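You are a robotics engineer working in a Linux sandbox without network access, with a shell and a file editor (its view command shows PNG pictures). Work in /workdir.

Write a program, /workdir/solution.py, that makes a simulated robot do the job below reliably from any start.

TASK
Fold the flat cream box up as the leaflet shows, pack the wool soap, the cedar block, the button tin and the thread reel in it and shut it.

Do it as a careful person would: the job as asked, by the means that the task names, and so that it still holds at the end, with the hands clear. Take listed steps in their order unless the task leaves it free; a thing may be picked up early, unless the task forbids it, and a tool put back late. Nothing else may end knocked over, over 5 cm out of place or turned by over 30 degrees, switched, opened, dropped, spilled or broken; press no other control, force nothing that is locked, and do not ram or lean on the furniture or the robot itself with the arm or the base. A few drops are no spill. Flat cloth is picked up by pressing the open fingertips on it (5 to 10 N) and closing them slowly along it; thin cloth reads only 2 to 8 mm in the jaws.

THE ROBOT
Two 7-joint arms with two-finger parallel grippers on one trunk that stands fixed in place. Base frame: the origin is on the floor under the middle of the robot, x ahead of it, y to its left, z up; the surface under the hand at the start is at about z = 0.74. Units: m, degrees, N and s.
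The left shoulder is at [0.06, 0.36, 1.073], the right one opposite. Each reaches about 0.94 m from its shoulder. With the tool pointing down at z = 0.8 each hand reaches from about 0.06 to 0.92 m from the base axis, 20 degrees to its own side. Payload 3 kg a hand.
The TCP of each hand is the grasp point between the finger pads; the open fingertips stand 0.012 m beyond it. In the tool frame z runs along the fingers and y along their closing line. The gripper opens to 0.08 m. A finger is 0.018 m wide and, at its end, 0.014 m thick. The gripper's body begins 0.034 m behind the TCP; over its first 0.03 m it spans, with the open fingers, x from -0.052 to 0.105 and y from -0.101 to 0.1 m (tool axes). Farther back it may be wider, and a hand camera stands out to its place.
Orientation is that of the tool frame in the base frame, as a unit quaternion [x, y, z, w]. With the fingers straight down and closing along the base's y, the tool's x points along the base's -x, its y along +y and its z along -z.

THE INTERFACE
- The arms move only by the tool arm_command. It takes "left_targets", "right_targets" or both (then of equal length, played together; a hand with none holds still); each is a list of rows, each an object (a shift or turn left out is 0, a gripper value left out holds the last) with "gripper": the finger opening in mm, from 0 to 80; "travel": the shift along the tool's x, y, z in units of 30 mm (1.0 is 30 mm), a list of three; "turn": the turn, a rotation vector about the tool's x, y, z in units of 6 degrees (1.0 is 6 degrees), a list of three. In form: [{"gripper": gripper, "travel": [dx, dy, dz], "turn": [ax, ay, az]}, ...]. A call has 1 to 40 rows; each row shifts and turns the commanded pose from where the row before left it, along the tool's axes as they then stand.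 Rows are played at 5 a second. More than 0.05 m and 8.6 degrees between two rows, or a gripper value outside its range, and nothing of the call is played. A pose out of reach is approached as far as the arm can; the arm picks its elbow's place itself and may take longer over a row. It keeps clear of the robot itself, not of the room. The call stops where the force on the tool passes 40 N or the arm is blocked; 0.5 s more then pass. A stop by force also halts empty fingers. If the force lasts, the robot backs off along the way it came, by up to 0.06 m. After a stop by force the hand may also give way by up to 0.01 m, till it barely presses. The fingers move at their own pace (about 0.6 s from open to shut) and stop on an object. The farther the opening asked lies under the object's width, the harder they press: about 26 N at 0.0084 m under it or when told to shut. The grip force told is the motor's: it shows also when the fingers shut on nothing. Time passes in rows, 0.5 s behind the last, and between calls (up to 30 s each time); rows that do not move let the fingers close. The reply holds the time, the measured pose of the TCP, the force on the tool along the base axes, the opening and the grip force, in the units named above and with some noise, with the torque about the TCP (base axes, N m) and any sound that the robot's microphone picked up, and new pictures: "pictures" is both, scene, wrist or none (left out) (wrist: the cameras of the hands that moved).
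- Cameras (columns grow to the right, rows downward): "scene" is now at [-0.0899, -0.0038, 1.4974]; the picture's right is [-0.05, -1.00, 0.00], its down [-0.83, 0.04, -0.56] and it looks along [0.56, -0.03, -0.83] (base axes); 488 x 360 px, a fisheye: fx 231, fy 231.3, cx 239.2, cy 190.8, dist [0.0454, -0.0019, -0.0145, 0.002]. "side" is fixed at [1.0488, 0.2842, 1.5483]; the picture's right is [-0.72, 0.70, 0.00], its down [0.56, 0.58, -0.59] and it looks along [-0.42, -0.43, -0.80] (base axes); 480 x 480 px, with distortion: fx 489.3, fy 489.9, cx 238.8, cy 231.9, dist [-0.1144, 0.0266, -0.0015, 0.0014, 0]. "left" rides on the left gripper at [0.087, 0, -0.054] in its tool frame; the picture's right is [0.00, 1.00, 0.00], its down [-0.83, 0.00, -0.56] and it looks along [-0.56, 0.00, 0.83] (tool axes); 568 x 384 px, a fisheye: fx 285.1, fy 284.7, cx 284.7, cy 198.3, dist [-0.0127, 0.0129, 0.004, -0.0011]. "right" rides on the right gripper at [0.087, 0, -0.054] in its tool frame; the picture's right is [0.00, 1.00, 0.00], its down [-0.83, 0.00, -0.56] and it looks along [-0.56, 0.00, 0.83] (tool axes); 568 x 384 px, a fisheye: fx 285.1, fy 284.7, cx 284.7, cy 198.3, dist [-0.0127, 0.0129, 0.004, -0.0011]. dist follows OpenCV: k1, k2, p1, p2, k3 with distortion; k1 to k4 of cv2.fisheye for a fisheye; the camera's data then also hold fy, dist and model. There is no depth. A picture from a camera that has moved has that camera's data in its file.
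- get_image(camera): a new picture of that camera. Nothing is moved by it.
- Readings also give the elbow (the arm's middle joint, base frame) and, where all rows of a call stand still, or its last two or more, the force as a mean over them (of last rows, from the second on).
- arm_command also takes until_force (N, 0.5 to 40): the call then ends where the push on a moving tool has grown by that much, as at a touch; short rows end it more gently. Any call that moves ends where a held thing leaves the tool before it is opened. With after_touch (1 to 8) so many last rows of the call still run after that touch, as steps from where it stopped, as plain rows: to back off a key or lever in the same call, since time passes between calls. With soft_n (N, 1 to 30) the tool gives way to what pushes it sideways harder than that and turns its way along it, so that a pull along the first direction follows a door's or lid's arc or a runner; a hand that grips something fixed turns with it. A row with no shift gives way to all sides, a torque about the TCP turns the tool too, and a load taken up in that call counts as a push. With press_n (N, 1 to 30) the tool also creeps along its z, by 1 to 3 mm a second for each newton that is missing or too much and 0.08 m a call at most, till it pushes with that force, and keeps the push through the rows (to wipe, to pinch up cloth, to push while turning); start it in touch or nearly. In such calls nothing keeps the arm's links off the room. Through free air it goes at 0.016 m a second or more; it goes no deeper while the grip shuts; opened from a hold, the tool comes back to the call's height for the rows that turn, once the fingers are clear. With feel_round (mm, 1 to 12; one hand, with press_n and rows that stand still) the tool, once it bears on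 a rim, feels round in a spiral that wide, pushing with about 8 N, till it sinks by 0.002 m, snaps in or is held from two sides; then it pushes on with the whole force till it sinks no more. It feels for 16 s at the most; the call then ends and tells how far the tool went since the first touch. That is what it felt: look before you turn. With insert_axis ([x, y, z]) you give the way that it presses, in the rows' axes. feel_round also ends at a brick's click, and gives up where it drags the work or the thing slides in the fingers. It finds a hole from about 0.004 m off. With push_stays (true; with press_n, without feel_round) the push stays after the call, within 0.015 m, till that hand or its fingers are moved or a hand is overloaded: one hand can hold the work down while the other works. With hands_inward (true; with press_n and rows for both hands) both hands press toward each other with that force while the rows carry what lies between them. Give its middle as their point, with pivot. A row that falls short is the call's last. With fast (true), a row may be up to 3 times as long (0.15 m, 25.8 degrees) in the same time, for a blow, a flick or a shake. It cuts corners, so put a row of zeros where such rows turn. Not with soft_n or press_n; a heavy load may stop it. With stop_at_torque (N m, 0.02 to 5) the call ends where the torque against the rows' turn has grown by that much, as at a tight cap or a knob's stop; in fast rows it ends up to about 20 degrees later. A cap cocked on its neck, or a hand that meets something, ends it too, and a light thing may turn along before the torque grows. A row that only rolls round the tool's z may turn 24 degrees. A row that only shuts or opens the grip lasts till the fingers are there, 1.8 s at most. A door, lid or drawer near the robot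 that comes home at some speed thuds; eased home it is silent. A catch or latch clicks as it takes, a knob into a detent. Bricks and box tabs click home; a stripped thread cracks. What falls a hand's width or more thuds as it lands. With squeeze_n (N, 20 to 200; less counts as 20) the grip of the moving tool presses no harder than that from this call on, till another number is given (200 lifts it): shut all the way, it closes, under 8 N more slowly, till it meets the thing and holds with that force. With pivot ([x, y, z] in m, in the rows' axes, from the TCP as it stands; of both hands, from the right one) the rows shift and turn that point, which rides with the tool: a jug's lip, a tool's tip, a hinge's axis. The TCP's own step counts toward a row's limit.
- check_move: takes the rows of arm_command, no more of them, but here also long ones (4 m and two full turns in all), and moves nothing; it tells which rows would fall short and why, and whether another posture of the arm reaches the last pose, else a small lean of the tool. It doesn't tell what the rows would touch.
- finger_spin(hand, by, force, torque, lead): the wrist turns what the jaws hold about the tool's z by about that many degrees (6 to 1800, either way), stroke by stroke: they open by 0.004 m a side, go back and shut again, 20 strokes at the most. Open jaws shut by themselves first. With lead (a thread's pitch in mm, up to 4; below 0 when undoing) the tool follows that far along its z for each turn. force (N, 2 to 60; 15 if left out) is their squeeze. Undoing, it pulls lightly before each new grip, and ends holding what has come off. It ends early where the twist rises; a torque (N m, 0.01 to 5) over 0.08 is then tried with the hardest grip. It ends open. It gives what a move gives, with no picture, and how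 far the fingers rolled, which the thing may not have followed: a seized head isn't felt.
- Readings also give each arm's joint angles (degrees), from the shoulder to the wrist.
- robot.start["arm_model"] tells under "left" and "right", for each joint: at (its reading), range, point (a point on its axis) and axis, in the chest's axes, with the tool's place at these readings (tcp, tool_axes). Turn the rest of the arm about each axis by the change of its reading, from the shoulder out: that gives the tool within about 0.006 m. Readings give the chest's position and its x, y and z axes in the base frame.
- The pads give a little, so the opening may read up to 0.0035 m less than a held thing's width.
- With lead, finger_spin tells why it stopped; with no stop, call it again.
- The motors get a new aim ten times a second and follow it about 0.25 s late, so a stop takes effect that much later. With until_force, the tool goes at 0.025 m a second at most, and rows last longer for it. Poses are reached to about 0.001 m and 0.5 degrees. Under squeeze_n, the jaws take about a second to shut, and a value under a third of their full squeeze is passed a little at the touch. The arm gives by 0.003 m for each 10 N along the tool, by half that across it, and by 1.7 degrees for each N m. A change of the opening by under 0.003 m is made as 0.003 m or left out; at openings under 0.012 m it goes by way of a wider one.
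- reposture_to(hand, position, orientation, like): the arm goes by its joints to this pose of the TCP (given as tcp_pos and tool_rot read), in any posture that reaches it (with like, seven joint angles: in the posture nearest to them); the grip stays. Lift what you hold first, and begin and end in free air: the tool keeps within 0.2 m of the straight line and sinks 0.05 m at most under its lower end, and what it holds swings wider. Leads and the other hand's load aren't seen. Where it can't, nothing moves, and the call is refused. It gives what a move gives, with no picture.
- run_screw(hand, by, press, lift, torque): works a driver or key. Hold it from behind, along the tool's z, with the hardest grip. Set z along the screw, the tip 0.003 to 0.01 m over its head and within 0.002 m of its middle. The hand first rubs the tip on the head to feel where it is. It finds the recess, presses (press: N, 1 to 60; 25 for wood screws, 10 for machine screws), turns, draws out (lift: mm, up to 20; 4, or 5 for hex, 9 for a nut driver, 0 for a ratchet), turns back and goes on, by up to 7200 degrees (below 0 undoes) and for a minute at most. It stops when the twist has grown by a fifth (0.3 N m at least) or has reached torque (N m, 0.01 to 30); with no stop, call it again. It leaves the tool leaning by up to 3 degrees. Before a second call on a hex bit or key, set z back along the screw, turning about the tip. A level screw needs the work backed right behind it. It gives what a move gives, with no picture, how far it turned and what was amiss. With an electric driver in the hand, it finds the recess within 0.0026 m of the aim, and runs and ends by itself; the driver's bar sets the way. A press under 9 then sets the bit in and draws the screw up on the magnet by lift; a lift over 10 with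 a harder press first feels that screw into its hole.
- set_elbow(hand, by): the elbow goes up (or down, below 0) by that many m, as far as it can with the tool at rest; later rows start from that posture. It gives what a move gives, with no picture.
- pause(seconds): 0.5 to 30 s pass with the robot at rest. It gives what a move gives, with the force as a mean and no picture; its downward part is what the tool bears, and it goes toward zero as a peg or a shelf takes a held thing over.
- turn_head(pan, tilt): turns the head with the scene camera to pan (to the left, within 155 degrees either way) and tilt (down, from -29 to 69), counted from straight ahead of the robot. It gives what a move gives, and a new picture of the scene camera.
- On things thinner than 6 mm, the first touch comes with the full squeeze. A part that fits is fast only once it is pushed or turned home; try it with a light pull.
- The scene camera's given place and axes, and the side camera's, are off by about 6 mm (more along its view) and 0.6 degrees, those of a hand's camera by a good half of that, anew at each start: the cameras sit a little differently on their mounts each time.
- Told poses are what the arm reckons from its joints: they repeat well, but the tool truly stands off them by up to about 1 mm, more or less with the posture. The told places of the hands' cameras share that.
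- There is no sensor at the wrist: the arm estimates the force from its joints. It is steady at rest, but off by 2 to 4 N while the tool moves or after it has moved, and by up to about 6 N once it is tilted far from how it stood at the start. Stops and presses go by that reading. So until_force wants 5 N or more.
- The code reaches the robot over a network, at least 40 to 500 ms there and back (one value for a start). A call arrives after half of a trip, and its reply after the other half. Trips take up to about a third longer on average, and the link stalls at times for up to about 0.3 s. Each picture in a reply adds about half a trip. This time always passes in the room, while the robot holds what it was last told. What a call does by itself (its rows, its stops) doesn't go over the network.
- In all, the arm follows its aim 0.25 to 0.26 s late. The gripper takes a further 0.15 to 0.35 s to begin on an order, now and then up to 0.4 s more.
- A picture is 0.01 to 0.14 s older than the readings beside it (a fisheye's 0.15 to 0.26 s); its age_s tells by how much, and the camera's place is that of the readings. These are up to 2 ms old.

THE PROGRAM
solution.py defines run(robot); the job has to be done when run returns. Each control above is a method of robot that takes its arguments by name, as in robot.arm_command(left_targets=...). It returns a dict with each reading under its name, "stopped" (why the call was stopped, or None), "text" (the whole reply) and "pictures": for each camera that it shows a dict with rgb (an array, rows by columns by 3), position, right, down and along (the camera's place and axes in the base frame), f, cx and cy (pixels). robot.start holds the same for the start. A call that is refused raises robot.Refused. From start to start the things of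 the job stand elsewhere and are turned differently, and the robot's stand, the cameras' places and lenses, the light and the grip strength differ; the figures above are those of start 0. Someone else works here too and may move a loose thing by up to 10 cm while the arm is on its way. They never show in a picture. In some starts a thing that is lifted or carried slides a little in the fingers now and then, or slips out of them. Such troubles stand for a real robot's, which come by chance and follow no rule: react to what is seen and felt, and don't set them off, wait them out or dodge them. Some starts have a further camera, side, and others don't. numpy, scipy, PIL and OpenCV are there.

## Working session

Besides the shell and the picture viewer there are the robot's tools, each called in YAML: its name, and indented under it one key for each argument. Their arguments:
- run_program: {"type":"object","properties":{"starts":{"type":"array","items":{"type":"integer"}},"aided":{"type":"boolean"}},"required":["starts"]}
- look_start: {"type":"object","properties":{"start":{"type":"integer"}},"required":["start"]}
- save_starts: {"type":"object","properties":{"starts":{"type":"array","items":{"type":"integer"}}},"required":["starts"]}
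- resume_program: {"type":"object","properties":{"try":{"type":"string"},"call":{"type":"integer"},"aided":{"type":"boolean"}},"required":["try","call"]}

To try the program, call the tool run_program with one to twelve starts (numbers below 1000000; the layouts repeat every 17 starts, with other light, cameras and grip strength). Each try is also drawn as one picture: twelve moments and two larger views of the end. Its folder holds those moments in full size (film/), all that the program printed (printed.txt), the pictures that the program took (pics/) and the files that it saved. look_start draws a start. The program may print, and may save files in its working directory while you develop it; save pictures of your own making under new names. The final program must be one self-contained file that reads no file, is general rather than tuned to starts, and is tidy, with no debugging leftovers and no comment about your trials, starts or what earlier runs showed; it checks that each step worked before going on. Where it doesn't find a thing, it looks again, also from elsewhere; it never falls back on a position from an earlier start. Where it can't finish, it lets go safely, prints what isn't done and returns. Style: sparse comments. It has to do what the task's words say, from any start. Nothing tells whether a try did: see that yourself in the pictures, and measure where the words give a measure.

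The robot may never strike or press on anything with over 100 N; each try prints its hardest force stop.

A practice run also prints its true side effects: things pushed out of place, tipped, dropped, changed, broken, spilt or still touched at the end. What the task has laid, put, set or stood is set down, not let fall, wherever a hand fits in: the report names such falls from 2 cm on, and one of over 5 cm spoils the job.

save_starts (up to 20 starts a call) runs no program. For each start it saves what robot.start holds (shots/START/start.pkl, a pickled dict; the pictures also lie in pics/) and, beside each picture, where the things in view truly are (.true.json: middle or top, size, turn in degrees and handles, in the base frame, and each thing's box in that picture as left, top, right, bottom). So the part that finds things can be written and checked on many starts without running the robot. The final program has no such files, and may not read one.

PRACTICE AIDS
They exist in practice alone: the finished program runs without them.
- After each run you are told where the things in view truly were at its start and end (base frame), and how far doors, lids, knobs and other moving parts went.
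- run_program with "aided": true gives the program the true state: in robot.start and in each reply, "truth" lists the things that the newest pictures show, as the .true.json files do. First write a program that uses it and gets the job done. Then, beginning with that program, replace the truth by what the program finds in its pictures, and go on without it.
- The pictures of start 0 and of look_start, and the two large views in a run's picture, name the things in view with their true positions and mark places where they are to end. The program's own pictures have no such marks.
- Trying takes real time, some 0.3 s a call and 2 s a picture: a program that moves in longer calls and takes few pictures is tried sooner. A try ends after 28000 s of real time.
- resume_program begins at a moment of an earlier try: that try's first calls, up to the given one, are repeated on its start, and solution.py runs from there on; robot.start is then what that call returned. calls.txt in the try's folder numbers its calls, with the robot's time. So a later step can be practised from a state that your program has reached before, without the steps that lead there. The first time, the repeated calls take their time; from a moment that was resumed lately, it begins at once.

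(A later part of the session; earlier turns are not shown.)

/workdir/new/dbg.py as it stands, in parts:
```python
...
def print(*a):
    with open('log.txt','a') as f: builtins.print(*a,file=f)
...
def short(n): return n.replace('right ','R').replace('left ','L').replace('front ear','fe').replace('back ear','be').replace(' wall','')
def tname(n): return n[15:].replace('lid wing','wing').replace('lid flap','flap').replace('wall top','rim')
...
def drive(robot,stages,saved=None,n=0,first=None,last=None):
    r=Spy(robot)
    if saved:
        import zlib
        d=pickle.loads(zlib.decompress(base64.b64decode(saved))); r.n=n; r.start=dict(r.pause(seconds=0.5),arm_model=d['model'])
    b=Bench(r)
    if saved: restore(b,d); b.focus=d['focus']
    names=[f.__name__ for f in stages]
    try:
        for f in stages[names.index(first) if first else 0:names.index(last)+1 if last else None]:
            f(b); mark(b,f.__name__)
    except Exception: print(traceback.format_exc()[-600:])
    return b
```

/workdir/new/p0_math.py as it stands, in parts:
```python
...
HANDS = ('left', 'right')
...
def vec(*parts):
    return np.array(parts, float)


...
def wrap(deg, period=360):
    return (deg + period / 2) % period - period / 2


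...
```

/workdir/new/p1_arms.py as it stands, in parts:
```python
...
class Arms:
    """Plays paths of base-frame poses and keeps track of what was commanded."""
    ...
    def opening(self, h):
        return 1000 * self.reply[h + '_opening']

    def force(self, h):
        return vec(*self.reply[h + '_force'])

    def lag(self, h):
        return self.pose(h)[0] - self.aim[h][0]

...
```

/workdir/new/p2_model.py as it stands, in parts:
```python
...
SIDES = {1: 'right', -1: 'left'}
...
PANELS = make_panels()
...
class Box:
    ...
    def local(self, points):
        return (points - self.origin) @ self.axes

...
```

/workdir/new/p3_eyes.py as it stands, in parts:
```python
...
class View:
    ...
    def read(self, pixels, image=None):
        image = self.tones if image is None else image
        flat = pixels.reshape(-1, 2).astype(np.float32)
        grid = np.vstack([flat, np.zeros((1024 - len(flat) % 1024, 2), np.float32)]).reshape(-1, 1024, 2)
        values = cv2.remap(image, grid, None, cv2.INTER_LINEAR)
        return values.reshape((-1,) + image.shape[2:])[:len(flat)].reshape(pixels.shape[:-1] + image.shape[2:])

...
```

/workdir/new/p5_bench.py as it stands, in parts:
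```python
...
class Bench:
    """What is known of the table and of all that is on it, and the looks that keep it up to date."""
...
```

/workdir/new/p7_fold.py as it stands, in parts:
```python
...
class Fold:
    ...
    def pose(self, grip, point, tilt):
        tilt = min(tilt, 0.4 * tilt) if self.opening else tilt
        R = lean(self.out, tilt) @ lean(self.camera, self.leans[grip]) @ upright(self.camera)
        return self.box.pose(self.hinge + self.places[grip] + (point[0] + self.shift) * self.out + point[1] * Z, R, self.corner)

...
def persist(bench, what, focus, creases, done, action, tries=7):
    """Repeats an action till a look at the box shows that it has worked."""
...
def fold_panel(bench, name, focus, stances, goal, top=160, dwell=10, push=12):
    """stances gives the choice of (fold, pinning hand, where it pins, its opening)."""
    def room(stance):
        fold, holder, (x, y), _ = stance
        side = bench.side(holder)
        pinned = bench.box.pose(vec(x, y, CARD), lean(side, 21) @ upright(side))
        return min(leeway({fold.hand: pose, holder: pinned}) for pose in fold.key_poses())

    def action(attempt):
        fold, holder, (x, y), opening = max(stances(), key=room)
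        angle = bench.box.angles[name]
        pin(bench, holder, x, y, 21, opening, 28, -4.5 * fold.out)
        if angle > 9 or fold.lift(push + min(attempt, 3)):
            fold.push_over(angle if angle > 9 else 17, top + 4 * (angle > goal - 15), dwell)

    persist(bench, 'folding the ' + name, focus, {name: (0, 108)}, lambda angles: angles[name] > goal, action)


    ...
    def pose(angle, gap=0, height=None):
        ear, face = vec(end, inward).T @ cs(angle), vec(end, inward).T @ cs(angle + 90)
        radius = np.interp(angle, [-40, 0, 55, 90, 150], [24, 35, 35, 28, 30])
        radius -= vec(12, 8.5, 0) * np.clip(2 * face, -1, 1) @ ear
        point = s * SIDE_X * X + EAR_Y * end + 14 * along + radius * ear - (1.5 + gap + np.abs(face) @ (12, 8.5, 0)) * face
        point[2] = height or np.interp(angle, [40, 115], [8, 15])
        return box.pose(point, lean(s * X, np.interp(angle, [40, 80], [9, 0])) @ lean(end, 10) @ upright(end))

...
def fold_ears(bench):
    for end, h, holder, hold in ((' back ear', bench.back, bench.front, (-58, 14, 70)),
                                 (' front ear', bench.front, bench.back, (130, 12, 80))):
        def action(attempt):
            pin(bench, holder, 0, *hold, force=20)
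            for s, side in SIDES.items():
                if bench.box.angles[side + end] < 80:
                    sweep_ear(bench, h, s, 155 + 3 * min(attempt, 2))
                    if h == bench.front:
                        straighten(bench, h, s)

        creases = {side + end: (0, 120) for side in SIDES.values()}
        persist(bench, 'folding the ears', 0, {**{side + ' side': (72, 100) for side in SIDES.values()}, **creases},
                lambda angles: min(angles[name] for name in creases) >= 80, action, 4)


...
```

run_program:
  starts: [9]
  aided: true

```text
start 9: the program ran to its end; ended at 776 s after 394 calls; force stops 3, the hardest at 51 N; side effects: none; picture: runs/087_start9/film.png
truly, at the start (base frame, m): flat cream box middle [0.631, -0.127, 0.741], turned 159.0 degrees; wool soap middle [0.77, -0.28, 0.749], turned 99.0 degrees; flat cream box inside top [0.631, -0.128, 0.743], turned 159.0 degrees; cedar block middle [0.855, -0.137, 0.749], turned 16.0 degrees; button tin middle [0.407, -0.063, 0.749], turned 78.0 degrees; thread reel middle [0.393, -0.203, 0.75], turned 90.0 degrees; box leaflet middle [0.619, -0.488, 0.873], turned -172.0 degrees; flat cream box lid flap middle [0.545, -0.355, 0.741], turned to 0.0 degrees (shut 90.0, open 0.0); flat cream box lid middle [0.572, -0.283, 0.741], turned to -0.0 degrees (shut 90.0, open 0.0); flat cream box right lid wing middle [0.486, -0.253, 0.741], turned to 0.0 degrees (shut 90.0, open 0.0); flat cream box right front ear middle [0.568, -0.009, 0.741], turned to -0.0 degrees (shut 90.0, open 0.0); flat cream box left lid wing middle [0.657, -0.318, 0.741], turned to 0.0 degrees (shut 90.0, open 0.0); flat cream box inner wall middle [0.678, -0.003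, 0.741], turned to 0.0 degrees (shut 90.0, open 0.0); flat cream box back wall middle [0.601, -0.207, 0.741], turned to -0.0 degrees (shut 90.0, open 0.0); flat cream box wall top middle [0.67, -0.024, 0.741], turned to -0.0 degrees (shut 90.0, open 0.0); flat cream box right back ear middle [0.507, -0.171, 0.741], turned to 0.0 degrees (shut 90.0, open 0.0)
truly, at the end (base frame, m): flat cream box middle [0.589, -0.114, 0.742], turned 173.0 degrees; wool soap middle [0.77, -0.28, 0.749], turned 99.0 degrees; flat cream box inside top [0.589, -0.116, 0.743], turned 173.0 degrees; cedar block middle [0.855, -0.137, 0.749], turned 16.0 degrees; button tin middle [0.38, -0.063, 0.749], turned 78.0 degrees; thread reel middle [0.383, -0.203, 0.75], turned 90.0 degrees; flat cream box inner wall middle [0.6, -0.024, 0.783], turned to 41.7 degrees (shut 90.0, open 0.0); flat cream box left back ear middle [0.642, -0.185, 0.762], turned to 88.3 degrees (shut 90.0, open 0.0); flat cream box wall top middle [0.601, -0.014, 0.764], turned to 52.6 degrees (shut 90.0, open 0.0); flat cream box right back ear middle [0.523, -0.169, 0.761], turned to 91.2 degrees (shut 90.0, open 0.0); flat cream box left side middle [0.671, -0.124, 0.761], turned to 87.2 degrees (shut 90.0, open 0.0); flat cream box right side middle [0.508, -0.104, 0.761], turned to 89.9 degrees (shut 90.0, open 0.0); flat cream box left front ear middle [0.655, -0.055, 0.762], turned to 82.6 degrees (shut 90.0, open 0.0); flat cream box right front ear middle [0.54, -0.044, 0.761], turned to 89.1 degrees (shut 90.0, open 0.0); flat cream box back wall middle [0.579, -0.2, 0.742], turned to -0.1 degrees (shut 90.0, open 0.0); flat cream box front wall middle [0.599, -0.031, 0.751], turned to 29.5 degrees (shut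 90.0, open 0.0)
truly, parts that move: flat cream box lid flap turns from 90 (shut) to 0 (open) degrees: 0 at the start, 0 to 0.2 on the way, 0.2 at the end; flat cream box lid turns from 90 (shut) to 0 (open) degrees: -0 at the start, -0.3 to 1.5 on the way, -0.3 at the end; flat cream box right lid wing turns from 90 (shut) to 0 (open) degrees: 0 at the start, 0 to 0.7 on the way, 0.6 at the end; flat cream box right front ear turns from 90 (shut) to 0 (open) degrees: -0 at the start, -48.7 to 158.6 on the way, 89.1 at the end; flat cream box left lid wing turns from 90 (shut) to 0 (open) degrees: 0 at the start, 0 to 0.2 on the way, 0.2 at the end; flat cream box inner wall turns from 90 (shut) to 0 (open) degrees: 0 at the start, -0.9 to 84.2 on the way, 41.7 at the end; flat cream box back wall turns from 90 (shut) to 0 (open) degrees: -0 at the start, -1.2 to 2.3 on the way, -0.1 at the end; flat cream box wall top turns from 90 (shut) to 0 (open) degrees: -0 at the start, -0.5 to 98.6 on the way, 52.6 at the end
```

```bash
/workdir/new/lg
```

```text
=== runs/087_start9
## survey call 22 t 30.0
  carry 34 button tin right turn 270 tilt 0 lift 11 2 [410. -63.] -> [380. -64.] off [0. 0.] err (array([ 0., -1.]), 0, 0)
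  carry 47 thread reel right turn 270 tilt 0 lift 11 2 [ 396. -203.] -> [ 384. -204.] off [-1.  1.] err (array([0., 0.]), 0, 0)
  look 51 ag=0.88 at [ 632.4 -126.7  740.5] 159.3 err [1.4 0.3] 0.3
  look 59 ag=0.09 at [576.3  12.6 740.2] 179.4 err [-25.7  12.6] 6.4
  look 59 ag=0.88 at [603.2  -1.1 740.2] 173.3 err [ 1.2 -1.1] 0.3
  look 67 ag=0.87 at [583.9  14.3 740.3] 177.4 err [0.9 0.3] 0.4
  look 75 ag=0.87 at [575.3  14.2 740.2] 178.7 err [ 1.3 -0.8] -0.3
## arrange call 75 t 112.5
  look 78 ag=0.88 at [575.3  13.7 740.2] 178.8 err [ 1.3 -1.3] -0.2
   lift 4.5 shift 1.2
   STOP 89 stopped in row 4 (left hand): the force on the tool passed its limit at 40 N (the readings are from after the 
folding the right side: stopped in row 4 (left hand): the force on the tool passed its limit at 40 N (the readings are from after the stop); the commanded pose is now the measured one
  look 94 ag=0.88 at [576.8  13.6 740.2] 178.6 err [ 0.8 -1.4] -0.4 Rside=16
  look 107 ag=0.77 at [577.8  14.3 740.2] 178.3 err [ 0.8 -0.7] 0.3 Rside=88(90) Rbe=0(-24) Rfe=0(-24)
folding the left side: something is in the way
  look 114 ag=0.79 at [577.5  14.2 740.2] 178.3 err [ 0.5 -0.8] 0.3 Rbe=0(-24) Rfe=0(-24) Lside=2
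   lift 4.6 shift 1.8
  look 132 ag=0.68 at [578.   14.2 740.2] 178.7 err [ 1.  -0.8] -0.3 Rbe=0(-24) Rfe=0(-24) Lside=86 Lbe=0(-13) Lfe=0(-13)
## fold_sides call 132 t 232.9
   STOP 138 stopped in row 8 (right hand): the force on the tool passed its limit at 51 N (the readings are from after the
folding the ears: stopped in row 8 (right hand): the force on the tool passed its limit at 51 N (the readings are from after the stop); the commanded pose is now the measured one
  look 143 ag=0.73 at [580.2  15.  740.2] 179.2 err [ 0.2 -1. ] 0.2 Rside=90(90) Rbe=4(4) Rfe=0(-24) Lside=86 Lbe=-1(-13) Lfe=0(-13)
  look 161 ag=0.74 at [580.9  15.1 740.2] 179.1 err [ 0.9 -0.9] 0.1 Rside=80(81) Rbe=92(92) Rfe=0(-24) Lside=82 Lbe=90(89) Lfe=0(-13)
  look 181 ag=0.16 at [582.3   6.3 740.2] 180.4 err [-21.7  11.3] 7.4 Rside=98(90) Rfe=86(41) Lside=74(87) Lfe=81
  look 181 ag=0.50 at [ 465.9 -569.3  740.2] 185.9 err [-138.1 -564.3] 12.9 Rside=84(90) Rfe=18(41) Lside=72(87) Lfe=8
  look 181 ag=0.76 at [604.9  -5.9 740.2] 172.9 err [ 0.9 -0.9] -0.1 Rside=90(90) Rfe=41(41) Lside=87(87) Lfe=95
  look 195 ag=0.76 at [604.5  -6.5 740.2] 172.8 err [ 0.5 -0.5] -0.2 Rside=90(90) Rfe=91(91) Lside=87 Lfe=-5(-10)
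folding the ears: something is in the way
  look 202 ag=0.78 at [604.5  -6.3 740.2] 172.8 err [ 0.5 -0.3] -0.2 Rside=90 Rfe=91(91) Lside=87(87) Lfe=-4(-10)
  look 216 ag=0.81 at [604.   -6.3 740.2] 172.9 err [ 1.  -1.3] -0.1 Rside=90 Rfe=91(91) Lside=87(87) Lfe=93(93)
## fold_ears call 216 t 423.9
  look 219 ag=0.82 at [604.1  -6.  740.2] 172.9 err [ 1.1 -1. ] -0.1
   front shift 2.7
  look 233 ag=0.81 at [603.4  -7.1 740.2] 172.9 err [ 0.4 -1.1] -0.1 front=3(2) rim=-2(-0) inner=-2(-0)
rolling the front wall: something is in the way
  look 240 ag=0.81 at [604.1  -6.4 740.2] 172.9 err [ 1.1 -0.4] -0.1 front=3(2) rim=-2(-0) inner=-2(-0)
   front shift 3.2
  look 254 ag=0.82 at [604.7  -6.  740.2] 173.0 err [ 0.7 -1. ] 0.0 front=12(11) rim=-1(0) inner=-1(0)
   STOP 257 stopped in row 5 (right hand): the force on the tool passed its limit at 41 N (the readings are from after the
rolling the front wall: stopped in row 5 (right hand): the force on the tool passed its limit at 41 N (the readings are from after the stop); the commanded pose is now the measured one
  look 262 ag=0.82 at [604.8  -5.9 740.2] 173.0 err [ 0.8 -0.9] 0.0 front=12(11) rim=-1(0) inner=-1(0)
  look 295 ag=0.76 at [603.5  -9.  740.2] 173.2 err [ 0.5 -0. ] 0.2 front=48(46) rim=83(56) inner=15(45)
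  look 328 ag=0.46 at [602.2 -13.4 740.2] 174.2 err [ 3.2 18.6] 0.2 front=60(40) rim=81(56) inner=14(45) Lfe=93(86)
  look 328 ag=0.73 at [600.1 -31.8 740.2] 174.3 err [1.1 0.2] 0.3 front=41(40) rim=86(56) inner=12(45) Lfe=93(86)
  look 361 ag=0.42 at [599.5 -35.  740.2] 174.3 err [ 3.5 27. ] 0.3 front=67(38) rim=83(56) inner=11(45) Lfe=93(88)
  look 361 ag=0.78 at [596.8 -61.6 740.2] 174.5 err [0.8 0.4] 0.5 front=36(38) rim=89(56) inner=12(45) Lfe=94(88)
  look 394 ag=0.33 at [596.4 -62.4 740.2] 173.1 err [ 7.4 51.6] 0.1 front=93(30) rim=63(53) inner=11(42) Lfe=94(83)
  look 394 ag=0.75 at [ 590.2 -113.9  740.2] 173.2 err [1.2 0.1] 0.2 front=31(30) rim=78(53) inner=13(42) Lfe=94(83)
Traceback (most recent call last):
  File "solution.py", line 1427, in drive
    f(b); mark(b,f.__name__)
    ~^^^
  File "solution.py", line 1353, in fold_front
    persist(bench, 'rolling the front wall', -30, FRONT_CREASES, rolled, action, 8)
    ~~~~~~~^^^^^^^^^^^^^^^^^^^^^^^^^^^^^^^^^^^^^^^^^^^^^^^^^^^^^^^^^^^^^^^^^^^^^^^^
  File "solution.py", line 1195, in persist
    raise Failed(what + ' did not work')
<run_path>.Failed: rolling the front wall did not work
15:24:14
```

View /workdir/runs/087_start9/film.png

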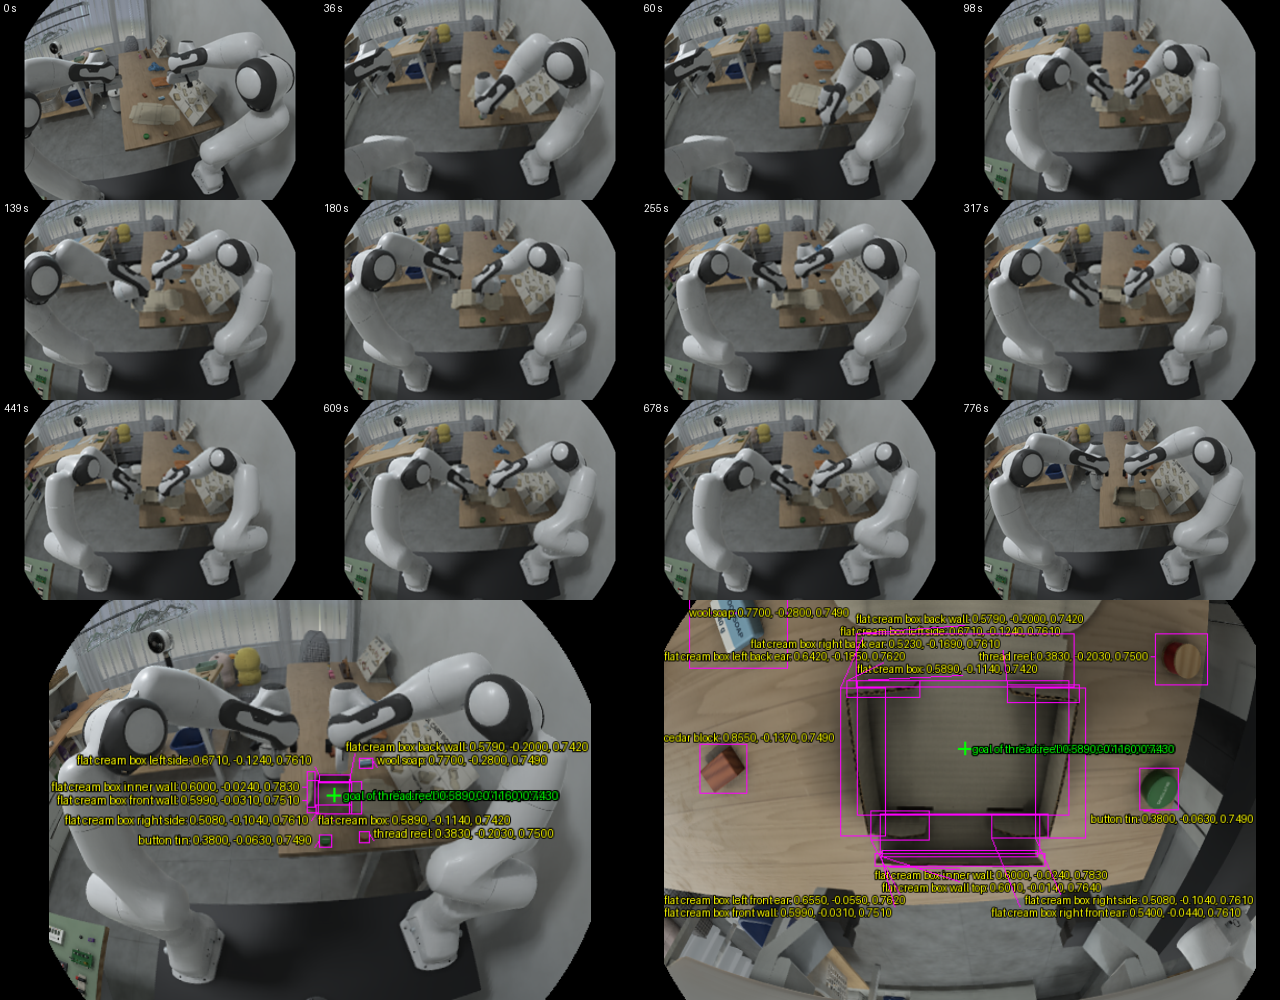

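```bash
cd /workdir; sed -n '79,94p;133,140p;255,258p' runs/087_start9/calls.txt | tr '\n' ';'; ls runs/087_start9/film; grep -l "ear " runs/*/log.txt | tail -4; f=runs/062_start0/log.txt; cut -c1-200 $f | sed -E 's/box=\[//; s/t0,//' | head -50
```

```text
79 117.4 s arm_command;80 120.4 s arm_command;81 122.1 s arm_command;82 124.3 s arm_command;83 127.2 s arm_command;84 128.6 s arm_command;85 129.9 s arm_command;86 130.9 s arm_command;87 133.2 s arm_command;88 134.7 s arm_command;89 136.2 s arm_command;90 137.1 s arm_command;91 139.0 s arm_command;92 140.9 s arm_command;93 141.1 s get_image;94 141.5 s get_image;133 235.6 s arm_command;134 238.5 s arm_command;135 240.3 s arm_command;136 242.2 s arm_command;137 245.2 s arm_command;138 247.4 s arm_command;139 248.3 s arm_command;140 250.3 s arm_command;255 498.4 s arm_command;256 501.3 s arm_command;257 503.1 s arm_command;258 504.0 s arm_command;00_0s.png
01_36s.png
02_60s.png
03_98s.png
04_139s.png
05_180s.png
06_255s.png
07_317s.png
08_441s.png
09_609s.png
10_678s.png
11_776s.png
runs/038_start0/log.txt
runs/057_start0/log.txt
runs/059_start0/log.txt
runs/062_start0/log.txt
room [0.066 0.052]
hold t=7.0 l[-12.6 -43.1   5.7] F=[ 6.2 -3.8 26.5] H=[] g=79.8  | 0.593, -0.021, 0.741] -175.0 t0
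touch 0.3 -0.2 t=13.2 r[132.5   4.7   2.9] F=[6.4 0.5 6.2] H=[26.] g=0.0  | 0.593, -0.021, 0.741] -175.0 t0
lifted 0.6 t=15.4 r[120.7   4.7  26.1] F=[-0.4 -0.1  0.2] H=[25.] g=0.0  | 0.595, -0.021, 0.741] -175.0 t0
done t=17.5 r[141.6  34.6  61.5] F=[0.5 0.7 0.7] H=[24.] g=0.0  | 0.595, -0.021, 0.741] -175.0 t0
touch 0.7 -0.1 t=22.7 r[132.9   4.    2.9] F=[ 9.9 -2.1  4.9] H=[24.] g=0.0  | 0.595, -0.021, 0.741] -175.0 t0
lifted 3.4 t=25.0 r[123.8   4.5  24.4] F=[8.7 0.2 2.2] H=[24.] g=0.0  | 0.596, -0.021, 0.741] -174.0  Rside=37.8
over [-1.7  2.3] t=42.1 r[67.8 33.9 17.2] F=[ 0.9 -0.9 12.1] H=[24.] g=0.0  | 0.596, -0.021, 0.741] -174.0  Rbe=-51.6, Rfe=-51.6, Rside=152.3
done t=44.1 r[126.8  32.8  57.5] F=[-1.8 -1.   1. ] H=[24.] g=0.0  | 0.596, -0.021, 0.741] -174.0  Rbe=-25.1, Rfe=-25.1, Rside=90.0
room [0.032 0.039]
hold t=50.8 r[14.6 41.9  5.7] F=[ 7.3  2.2 22.6] H=[] g=79.8  | 0.595, -0.021, 0.741] -174.0  Rbe=-25.1, Rfe=-25.1, Rside=89.9
touch 0.9 -0.1 t=56.6 l[-133.1   -4.8    2.9] F=[-7.5  0.1  5.1] H=[23.] g=0.0  | 0.596, -0.021, 0.741] -174.0  Rbe=-25.1, Rfe=-25.1, Rside=89.9
lifted 3.7 t=58.9 l[-123.    -5.5   25.7] F=[-9.3 -0.4  3.3] H=[23.] g=0.0  | 0.596, -0.02, 0.741] -174.0  Lside=40.9, Rbe=-25.1, Rfe=-25.1, Rside=89.9
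over [1.5 3.5] t=76.8 l[-71.2 -33.7  18.6] F=[-3.3 -0.6 14.2] H=[22.] g=0.0  | 0.596, -0.02, 0.741] -174.0  Lbe=-27.9, Lfe=-27.9, Lside=146.4, Rbe=-25.1, Rside=89.9
done t=79.6 l[-126.2  -34.2   57.1] F=[-0.2  0.8 -1. ] H=[22.] g=0.0  | 0.596, -0.02, 0.741] -174.0  Lbe=-12.9, Lfe=-12.8, Lside=86.9, Rbe=-25.1, Rfe=-25.1, Rside=89.9
hold t=87.2 l[  0.4 -51.    4. ] F=[ 6.4 -2.7 17.8] H=[] g=70.0  | 0.596, -0.021, 0.741] -174.0  Lfe=-12.8, Lside=86.9, Rbe=-25.1, Rfe=-25.1, Rside=89.9
ear t=97.2 r[54.7 43.8 15.4] F=[-1.3 -0.7  1.4] H=[18.] g=0.0  | 0.596, -0.021, 0.741] -174.0  Lfe=-12.8, Lside=86.9, Rbe=156.1, Rfe=-25.1, Rside=83.5
done t=99.2 r[64.8 89.7 64.9] F=[ 0.9 -0.9  0.7] H=[18.] g=0.0  | 0.596, -0.021, 0.741] -174.0  Lfe=-12.8, Lside=86.9, Rbe=88.6, Rfe=-25.1, Rside=83.1
ear t=109.0 r[-55.2  43.6  15.1] F=[1.6 0.6 1.1] H=[17.] g=0.0  | 0.597, -0.021, 0.741] -174.0  Lbe=155.0, Lfe=-12.8, Lside=83.8, Rbe=88.6, Rfe=-25.1, Rside=83.1
done t=111.1 r[-64.9  89.2  64.7] F=[-2.2 -1.9  0.5] H=[17.] g=0.0  | 0.597, -0.021, 0.741] -174.0  Lbe=87.9, Lfe=-12.8, Lside=82.8, Rfe=-25.1, Rside=83.1
hold t=118.6 r[  0.7 122.4   4.6] F=[ 4.   1.4 18.8] H=[] g=79.4  | 0.597, -0.021, 0.742] -174.0  Lbe=87.9, Rbe=88.6
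ear t=129.0 l[ 56.8 -44.4  15.2] F=[-0.1  1.8  0.9] H=[19.] g=0.0  | 0.597, -0.021, 0.742] -174.0  Lbe=87.9, Rbe=88.5, Rfe=156.6, Rside=82.4
done t=131.8 l[ 66.1 -90.3  63.9] F=[ 0.3  1.2 -0.5] H=[19.] g=0.0  | 0.597, -0.021, 0.742] -174.0  Lbe=87.9, Rbe=88.5, Rfe=88.9
upright t=135.1 l[ 94.4 -27.9  29.8] F=[ 5.4 -1.5  0.9] H=[18.] g=0.0  | 0.597, -0.021, 0.741] -174.0  Lbe=87.9, Rbe=88.5, Rfe=88.9, Rside=92.3
done t=136.6 l[104.5 -28.4  60.3] F=[ 1.2  0.4 -0.1] H=[18.] g=0.0  | 0.597, -0.021, 0.742] -174.0  Lbe=87.9, Rbe=88.5, Rfe=88.9, Rside=90.4
ear t=146.4 l[-56.8 -44.2  14.2] F=[2.6 0.9 1.6] H=[18.] g=0.0  | 0.597, -0.021, 0.742] -174.0  Lbe=87.9, Lfe=156.2, Lside=81.1, Rbe=88.5
done t=148.4 l[-66.3 -90.4  64.1] F=[ 0.8  1.6 -0.6] H=[18.] g=0.0  | 0.597, -0.021, 0.742] -174.0  Lbe=87.9, Lfe=88.5, Rbe=88.5
upright t=151.7 l[-94.7 -27.5  30.1] F=[-3.2  0.9  0.9] H=[19.] g=0.0  | 0.597, -0.021, 0.741] -174.0  Lbe=87.9, Lfe=88.5, Lside=92.3, Rbe=88.5
done t=153.2 l[-105.3  -27.6   60.7] F=[-0.3  1.1 -0.5] H=[18.] g=0.0  | 0.597, -0.021, 0.742] -174.0  Lbe=87.9, Lfe=88.5, Lside=87.3, Rbe=88.5
 | 0.597, -0.021, 0.742] -174.0  Lbe=87.9, Lfe=88.5, Rbe=88.5
```

```bash
cd /workdir/new; cat >> dbg.py <<'E'
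_play=Arms.play; SPLIT=[0]; BENCH=[None]; PICS=[None]
def trace(a,paths,tag=''):
    b=BENCH[0]; import sys; f=sys._getframe(2); names=[]
    while f and len(names)<2:
        if f.f_code.co_name not in ('go','both','play','<dictcomp>','<listcomp>'): names.append(f.f_code.co_name)
        f=f.f_back
    s='%d %.0f %s '%(a.robot.n,a.robot.clock,'<'.join(names))
    for h in HANDS:
        p,R=a.pose(h); F=a.force(h)@b.box.axes
        if h in paths: s+=' %s%s lag%s F%s g%.0f'%(h[0].upper(),b.box.local(p+R[:,2]*12),a.lag(h)@b.box.axes,F.round(),a.opening(h))
        elif np.linalg.norm(F)>8: s+=' %s F%s'%(h[0],F.round())
    if PICS[0]:
        for c in PICS[0]: a.robot.get_image(camera=c)
        T=a.robot.fresh; t=T.get('flat cream box')
        if t: s+=' | %s %.0f'%(b.box.local(1000*vec(*t['centre']))[:2],wrap(t['yaw']-b.box.yaw))
        s+=' '+' '.join('%s=%.0f'%(short(tname(n)),t['now']) for n,t in sorted(T.items()) if 'now' in t and abs(t['now']-b.box.angles[tname(n)])>2.5)
    with open('trace.txt','a') as f: builtins.print(re.sub(r'\.(?=[ \]])','',re.sub(r'(?<=[ \[]) +','',s)).replace('-0 ','0 '),file=f)
def play(a,paths,carrying=False,**o):
    n=max(map(len,paths.values())); k=SPLIT[0] if SPLIT[0] and 'until_force' not in o and min(p[-1][0][2] for p in paths.values())<830 else n
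    paths={h:p+[p[-1][:2]]*(n-len(p)) for h,p in paths.items()}
    for i in range(0,n,k):
        try: r=_play(a,{h:p[i:i+k] for h,p in paths.items()},carrying,**o)
        finally: trace(a,paths)
    return r
Arms.play=play
E
sed -i 's/^    b=Bench(r)$/    b=BENCH[0]=Bench(r)/' dbg.py
python3 - <<'E'
s=open('/workdir/new/p7_fold.py').read()
s=s.replace("creases = {side + end: (0, 120) for side in SIDES.values()}","creases = {side + end: (-36, 120) for side in SIDES.values()}")
s=s.replace('''    persist(bench, 'folding the ' + name, focus, {name: (0, 108)}, lambda angles: angles[name] > goal, action)''','''    ears = {child.name: (-36, 6) for child in PANELS if child.parent == name}
    persist(bench, 'folding the ' + name, focus, {name: (0, 108), **ears}, lambda angles: angles[name] > goal, action)''')
open('/workdir/new/p7_fold.py','w').write(s)
E
cat > extra.py <<'E'
def dbg_ears(b): SPLIT[0]=3
STAGES=[Bench.survey,arrange,fold_sides,dbg_ears,fold_ears,fold_front,fold_wings,fold_flap]
E
./bld 087 75 fold_sides fold_ears
```

```text
(no output)
```

resume_program:
  try: "087_start9"
  call: 75
  aided: true

```text
start 9: the program ran to its end; ended at 536 s after 241 calls; force stops 3, the hardest at 57 N; side effects: none; picture: runs/088_start9/film.png
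truly, at the start (base frame, m): flat cream box middle [0.631, -0.127, 0.741], turned 159.0 degrees; wool soap middle [0.77, -0.28, 0.749], turned 99.0 degrees; flat cream box inside top [0.631, -0.128, 0.743], turned 159.0 degrees; cedar block middle [0.855, -0.137, 0.749], turned 16.0 degrees; button tin middle [0.407, -0.063, 0.749], turned 78.0 degrees; thread reel middle [0.393, -0.203, 0.75], turned 90.0 degrees; box leaflet middle [0.619, -0.488, 0.873], turned -172.0 degrees; flat cream box lid flap middle [0.545, -0.355, 0.741], turned to 0.0 degrees (shut 90.0, open 0.0); flat cream box lid middle [0.572, -0.283, 0.741], turned to -0.0 degrees (shut 90.0, open 0.0); flat cream box right lid wing middle [0.486, -0.253, 0.741], turned to 0.0 degrees (shut 90.0, open 0.0); flat cream box right front ear middle [0.568, -0.009, 0.741], turned to -0.0 degrees (shut 90.0, open 0.0); flat cream box left lid wing middle [0.657, -0.318, 0.741], turned to 0.0 degrees (shut 90.0, open 0.0); flat cream box inner wall middle [0.678, -0.003, 0.741], turned to 0.0 degrees (shut 90.0, open 0.0); flat cream box back wall middle [0.601, -0.207, 0.741], turned to -0.0 degrees (shut 90.0, open 0.0); flat cream box wall top middle [0.67, -0.024, 0.741], turned to -0.0 degrees (shut 90.0, open 0.0); flat cream box right back ear middle [0.507, -0.171, 0.741], turned to 0.0 degrees (shut 90.0, open 0.0)
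truly, at the end (base frame, m): flat cream box middle [0.606, -0.005, 0.742], turned 172.0 degrees; wool soap middle [0.77, -0.28, 0.749], turned 99.0 degrees; flat cream box inside top [0.606, -0.007, 0.743], turned 172.0 degrees; cedar block middle [0.855, -0.137, 0.749], turned 16.0 degrees; button tin middle [0.38, -0.063, 0.749], turned 78.0 degrees; thread reel middle [0.383, -0.203, 0.75], turned 90.0 degrees; flat cream box left back ear middle [0.657, -0.076, 0.762], turned to 89.3 degrees (shut 90.0, open 0.0); flat cream box right back ear middle [0.538, -0.059, 0.762], turned to 92.1 degrees (shut 90.0, open 0.0); flat cream box back wall middle [0.595, -0.091, 0.742], turned to -0.0 degrees (shut 90.0, open 0.0); flat cream box left front ear middle [0.672, 0.049, 0.762], turned to 91.1 degrees (shut 90.0, open 0.0); flat cream box right front ear middle [0.557, 0.065, 0.762], turned to 91.0 degrees (shut 90.0, open 0.0); flat cream box lid middle [0.584, -0.171, 0.741], turned to 0.0 degrees (shut 90.0, open 0.0); flat cream box wall top middle [0.621, 0.103, 0.742], turned to -0.1 degrees (shut 90.0, open 0.0); flat cream box front wall middle [0.618, 0.08, 0.742], turned to 0.0 degrees (shut 90.0, open 0.0); flat cream box inner wall middle [0.624, 0.125, 0.742], turned to 0.1 degrees (shut 90.0, open 0.0); flat cream box left side middle [0.688, -0.017, 0.761], turned to 87.3 degrees (shut 90.0, open 0.0)
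truly, parts that move: flat cream box lid flap turns from 90 (shut) to 0 (open) degrees: 0 at the start, 0 to 0.1 on the way, 0.1 at the end; flat cream box lid turns from 90 (shut) to 0 (open) degrees: -0 at the start, -0.1 to 0.9 on the way, 0 at the end; flat cream box right lid wing turns from 90 (shut) to 0 (open) degrees: 0 at the start, 0 to 0.2 on the way, 0.2 at the end; flat cream box right front ear turns from 90 (shut) to 0 (open) degrees: -0 at the start, -27.9 to 158.2 on the way, 91 at the end; flat cream box left lid wing turns from 90 (shut) to 0 (open) degrees: 0 at the start, 0 to 0.2 on the way, 0.2 at the end; flat cream box inner wall turns from 90 (shut) to 0 (open) degrees: 0 at the start, -4.8 to 0.2 on the way, 0.1 at the end; flat cream box back wall turns from 90 (shut) to 0 (open) degrees: -0 at the start, -0.1 to 2.8 on the way, -0 at the end; flat cream box wall top turns from 90 (shut) to 0 (open) degrees: -0 at the start, -4.2 to 0.2 on the way, -0.1 at the end
```

```bash
/workdir/new/lg; cd /workdir; grep -v fly $(ls -dt runs/*|head -1)/trace.txt | cut -c1-130 | head -75
```

```text
=== runs/088_start9
  look 79 ag=0.87 at [575.2  13.2 740.2] 178.8 err [ 1.2 -1.8] -0.2
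   lift 1.0 shift 1.2
  look 94 ag=0.87 at [575.1  13.8 740.2] 178.7 err [ 1.1 -1.2] -0.3 Rside=2 Rbe=-0(0) Rfe=0(0)
folding the right side: something is in the way
  look 101 ag=0.89 at [575.5  14.  740.2] 178.7 err [ 1.5 -1. ] -0.3 Rside=3 Rbe=-0(0) Rfe=0(0)
   lift 1.3 shift 0.9
  look 119 ag=0.87 at [575.7  13.6 740.2] 178.3 err [ 0.7 -1.4] 0.3 Rside=11 Rbe=-1(0) Rfe=-1(0)
   STOP 122 stopped in row 5 (right hand): the force on the tool passed its limit at 48 N (the readings are from after the
folding the right side: stopped in row 5 (right hand): the force on the tool passed its limit at 48 N (the readings are from after the stop); the commanded pose is now the measured one
  look 127 ag=0.89 at [576.6  13.8 740.2] 178.3 err [ 1.6 -1.2] 0.3 Rside=11 Rbe=-2(0) Rfe=-1(0)
  look 140 ag=0.87 at [577.   13.8 740.2] 178.1 err [ 1.  -1.2] 0.1 Rside=86(87) Rbe=-13(-13) Rfe=-13(-13)
   STOP 143 stopped in row 4 (right hand): the force on the tool passed its limit at 48 N (the readings are from after the
folding the left side: stopped in row 4 (right hand): the force on the tool passed its limit at 48 N (the readings are from after the stop); the commanded pose is now the measured one
  look 148 ag=0.88 at [577.1  13.8 740.2] 178.1 err [ 1.1 -0.2] 0.1 Lside=1 Lbe=-1(0) Lfe=0(0)
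   lift 4.3 shift 1.7
  look 166 ag=0.85 at [577.4  13.8 740.2] 178.1 err [ 0.4 -1.2] 0.1 Lside=87 Lbe=-12(-13) Lfe=-13(-13)
## fold_sides call 166 t 301.1
## dbg_ears call 166 t 301.1
   STOP 176 stopped in row 3 (right hand): the force on the tool passed its limit at 57 N (the readings are from after the
folding the ears: stopped in row 3 (right hand): the force on the tool passed its limit at 57 N (the readings are from after the stop); the commanded pose is now the measured one
  look 181 ag=0.87 at [581.6  15.9 740.2] 178.9 err [ 0.6 -1.1] -0.1 Rside=87(87) Rbe=2(2) Lside=87 Lbe=-13(-13)
  look 218 ag=0.81 at [582.2  15.2 740.2] 178.9 err [ 1.2 -0.8] -0.1 Rside=81(81) Rbe=93(92) Lside=81 Lbe=91(90)
  look 267 ag=0.18 at [584.7   4.1 740.2] 179.9 err [-22.3  10.1] 7.9 Rside=93(87) Rfe=81(43) Lside=72(87) Lfe=-34
  look 267 ag=0.41 at [ 494.9 -565.3  740.2] 187.4 err [-112.1 -559.3] 15.4 Rside=90(87) Rfe=15(43) Lside=72(87) Lfe=-3
  look 267 ag=0.82 at [607.3  -6.3 740.2] 172.4 err [ 0.3 -0.3] 0.4 Rside=87(87) Rfe=43(43) Lside=87(87) Lfe=-12
  look 316 ag=0.79 at [606.9  -6.4 740.2] 172.3 err [ 0.9 -1.4] 0.3 Rside=87 Rfe=91(91) Lside=87(87) Lfe=90(91)
## fold_ears call 316 t 535.4
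15:35:34
80 118 come_down<pin R[-13.5 42.6 66 ] lag[0.5 0.1 0.1] F[-1 1 1] g80
81 121 come_down<pin R[-13.9 42.7 14 ] lag[0.2 0.2 0.1] F[0 0 -0] g80
82 123 pin<action R[-12.6 42.4 6 ] lag[-2.3 0.1 11.6] F[3 4 25] g80
83 125 come_down<feel_edge L[136.8 -3.3 63.4] lag[0.6 1 0.8] F[-2 -1 0] g0 r F[3 3 26]
84 128 come_down<feel_edge L[137.1 -2.8 11.4] lag[0.9 1.5 0.8] F[0 0 0] g0 r F[2 3 25]
85 130 feel_edge<lift L[137.6 -2.5 3.1] lag[1.2 1.7 1.6] F[0 -1 3] g0 r F[2 3 25]
86 131 feel_edge<lift L[133.5 -3.5 3.1] lag[3.3 0.9 1 ] F[6 0 5] g0 r F[2 3 24]
87 132 feel_edge<lift L[133.4 -3.6 3.2] lag[3.3 1.1 0.8] F[6 -1 4] g0 r F[1 3 24]
88 134 lift<action L[121.9 -3.1 26.1] lag[1 1.4 0.8] F[0 -2 0] g0 r F[1 2 24]
89 136 lift<action L[139.6 -33.6 17.6] lag[0.1 0.9 0.9] F[0 -1 0] g0 r F[1 2 24]
90 138 ease_off<persist L[140.1 -33.6 21.7] lag[0.6 0.9 1 ] F[-1 0 0] g0 R[-13.1 41.9 6.1] lag[0 0 -3.9] F[0 2 16] g80
95 145 come_down<pin R[-11.4 43.1 54.4] lag[2.5 0.5 -11.5] F[0 1 1] g80
96 148 come_down<pin R[-11.4 42.8 6.3] lag[0 0 0] F[1 0 2] g80
97 149 ease_off<persist L[0.9 -99.2 177.3] lag[0.7 0.2 0.3] F[1 1 0] g80 R[-11.2 42.9 10 ] lag[0.2 0.1 -0.3] F[1 0 1] g80
102 156 come_down<pin R[-13.8 42.9 65.6] lag[0 0.3 -0.3] F[0 1 0] g80
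103 159 come_down<pin R[-13.8 42.5 14 ] lag[0.1 -0.1 0.1] F[0 0 2] g80
104 161 pin<action R[-13.2 42.3 6 ] lag[-2.9 0.1 11.6] F[3 4 26] g80
105 163 come_down<feel_edge L[136.9 -3.7 63.7] lag[0.7 0.5 1.1] F[-1 -1 0] g0 r F[3 3 26]
106 166 come_down<feel_edge L[138 -3.1 11.7] lag[1.8 1.1 1.1] F[-1 1 1] g0 r F[3 3 26]
107 167 feel_edge<lift L[138 -3 2.9] lag[1.6 1.3 1.4] F[1 -1 3] g0 r F[2 3 26]
108 169 feel_edge<lift L[133.3 -2.8 3.2] lag[3.1 1.7 1.1] F[6 -2 2] g0 r F[2 3 26]
109 170 feel_edge<lift L[133.1 -2.8 3.2] lag[3.8 1.9 0.6] F[8 -3 3] g0 r F[1 3 25]
110 172 lift<action L[121.5 -3.4 25.7] lag[1.3 1.2 0.9] F[-1 -1 0] g0 r F[1 2 25]
111 173 lift<action L[140.9 -32.5 17.6] lag[1.7 2 0.9] F[-1 0 1] g0 r F[0 1 25]
112 179 push_over<action L[71 -33.6 13.5] lag[1.5 0.9 0.9] F[0 0 1] g0 r F[-4 2 24]
114 192 push_over<action L[127.3 -34.2 57.9] lag[1.7 0.2 0.2] F[-1 0 -0] g0 r F[-2 2 23]
115 193 ease_off<persist L[126.9 -33.6 62 ] lag[1.3 0.8 0.3] F[-1 1 -0] g0 R[-14.7 42.4 6.2] lag[0.1 0 -3.9] F[-5 1 15] g80
120 200 come_down<pin R[-9.4 42.1 54.3] lag[4.4 -0.5 -11.6] F[-1 2 2] g80
121 203 come_down<pin R[-9.5 42 6 ] lag[4.4 -0.6 -7.9] F[2 0 10] g80
122 204 pin<action R[-11 42.9 6.2] lag[0 0 0] F[1 1 6] g80
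123 205 ease_off<persist L[1.9 -100.1 177.3] lag[1.1 0.2 0.3] F[0 -2 1] g80 R[-10 41.7 8.6] lag[0.9 -1.2 -1.7] F[0 0 0] g80
128 212 come_down<pin R[-13.6 40.8 64.8] lag[0.4 -1.7 -1.1] F[-1 1 1] g80
129 215 come_down<pin R[-13.7 41.3 13.8] lag[0.2 -1.2 -0.1] F[0 0 1] g80
130 217 pin<action R[-12.3 41.3 5.8] lag[-1.9 -0.9 11.4] F[2 3 27] g80
131 219 come_down<push_over L[140.2 -34.5 64.5] lag[2.3 0 0.8] F[-1 1 1] g0 r F[2 2 27]
132 222 come_down<push_over L[138.8 -33.6 13.7] lag[1 0.8 2 ] F[0 -1 2] g0 r F[1 3 27]
133 227 push_over<action L[69.8 -33.5 20.8] lag[1.3 0.9 8.2] F[5 -3 16] g0 r F[-2 2 26]
135 240 push_over<action L[126.5 -33.6 59.3] lag[1.8 0.8 1.6] F[0 0 1] g0 r F[-1 2 26]
136 241 ease_off<persist L[125.5 -34 63.3] lag[-1 -0.3 0 ] F[-1 0 0] g0 R[-13.6 41.2 6.1] lag[0 0 -3.8] F[-4 1 17] g80
141 248 come_down<pin R[18 42.6 53.9] lag[3.8 0 -12 ] F[0 0 2] g80
142 251 come_down<pin R[17.1 42.5 6.1] lag[3.1 -0.1 -7.8] F[0 2 10] g80
143 253 pin<action R[15.3 42.8 6 ] lag[0 0 0] F[1 3 7] g80
144 254 ease_off<persist L[0.1 -101 176.8] lag[-0.8 -1 -0.2] F[0 0 0] g80 R[16.6 42.8 9.2] lag[1.3 0 -0.8] F[0 2 1] g80
149 261 come_down<pin R[14.7 42.4 64.7] lag[0.6 -0.1 -1.2] F[1 0 1] g80
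150 264 come_down<pin R[14.6 42.6 12.9] lag[0.6 0.1 -1 ] F[0 1 1] g80
151 265 pin<action R[15.1 42.7 5.9] lag[0.3 -0.1 10.5] F[10 5 26] g80
152 268 come_down<feel_edge L[-136.4 -4.9 62.4] lag[-0.2 -0.7 -0.2] F[0 -1 2] g0 r F[8 4 26]
153 271 come_down<feel_edge L[-136.5 -4.5 10 ] lag[-0.4 -0.3 -0.6] F[1 0 2] g0 r F[7 4 26]
154 272 feel_edge<lift L[-136.3 -4.4 3 ] lag[-0.4 -0.1 1.8] F[2 -1 4] g0 r F[7 3 25]
155 273 feel_edge<lift L[-133.9 -4.3 3.2] lag[-3.9 -0.5 2.6] F[-6 -1 5] g0 r F[7 3 26]
156 274 feel_edge<lift L[-133.9 -4.3 3.2] lag[-3.9 -1 3.1] F[-6 0 6] g0 r F[7 3 26]
157 276 lift<action L[-124.3 -4.6 25.3] lag[-4.3 -1 2.6] F[-9 -1 2] g0 r F[7 4 26]
158 278 lift<action L[-140.8 -35.1 16.4] lag[-0.7 -0.7 -0.3] F[0 0 0] g0 r F[6 3 26]
159 283 push_over<action L[-73.2 -34 20.6] lag[-3.9 0.2 9.2] F[-2 -1 18] g0 r F[5 1 24]
161 296 push_over<action L[-127.1 -34.7 57.4] lag[-0.8 -0.1 -0.3] F[0 0 1] g0 r F[5 1 25]
162 297 ease_off<persist L[-127.3 -34.8 61.6] lag[-1 -0.4 -0.1] F[-1 0 -1] g0 R[13.9 42 5.9] lag[0 0.1 -3.8] F[1 0 17] g80
167 304 come_down<pin L[-1.6 -61 89.7] lag[-1.6 -0.8 -0.3] F[0 0 1] g70
168 305 come_down<pin L[-0.9 -50.7 65.3] lag[-1 -0.5 0.3] F[0 0 2] g70
169 308 come_down<pin L[-0.6 -50 12.6] lag[-0.7 0.2 -0.4] F[0 -1 0] g70
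170 309 pin<action L[-0.5 -49.6 5.1] lag[-1.7 0.8 4 ] F[1 -2 10] g70
171 310 pin<action L[-0.5 -49.6 4.9] lag[-2.1 0.8 7.9] F[4 -4 19] g70
172 312 come_down<sweep_ear l F[5 -4 19] R[88.3 89.7 120.5] lag[0.8 0 -11.2] F[-1 1 1] g0
173 314 come_down<sweep_ear l F[4 -4 19] R[117.9 66.1 58.4] lag[1.4 -0.3 -9.6] F[0 0 -0] g0
174 318 come_down<sweep_ear l F[4 -4 19] R[117 66.3 6.2] lag[0.5 -0.1 -9.8] F[0 1 -0] g0
175 319 sweep_ear<action l F[3 -3 19] R[111.3 78.1 3.8] lag[4.2 -5 -4.2] F[6 -9 15] g0
176 320 sweep_ear<action R[91.8 99 4.4] lag[0 0 0] F[-2 2 3] g9
177 321 ease_off<persist L[-0.7 -49.3 8.2] lag[0.9 -0.1 -1.3] F[-1 0 1] g70 R[93 98.7 6.9] lag[1.2 -0.3 -1.5] F[1 1 1] g0
182 328 come_down<pin L[-0.8 -60.3 89 ] lag[-0.9 -0.2 -1 ] F[1 -1 1] g70
183 329 come_down<pin L[-0.4 -49.9 64.4] lag[-0.4 0.3 -0.6] F[0 -1 -0] g70
184 332 come_down<pin L[0.5 -49.7 12.6] lag[0.4 0.5 -0.4] F[-1 1 0] g70
185 334 pin<action L[0.8 -49.4 5.2] lag[-0.4 0.9 4.2] F[2 -3 11] g70
186 335 pin<action L[0.8 -49.4 4.9] lag[-0.8 1.1 7.9] F[4 -3 21] g70
187 337 come_down<sweep_ear l F[4 -3 21] R[90.7 89.5 130.3] lag[2.1 -0.8 -1.4] F[-1 1 1] g0
188 339 come_down<sweep_ear l F[4 -3 20] R[118.3 66 66 ] lag[2 -0.3 -2 ] F[1 0 0] g0
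189 342 come_down<sweep_ear l F[4 -3 21] R[117.6 65.7 13.9] lag[1.2 -0.6 -2.1] F[-1 1 1] g0
```

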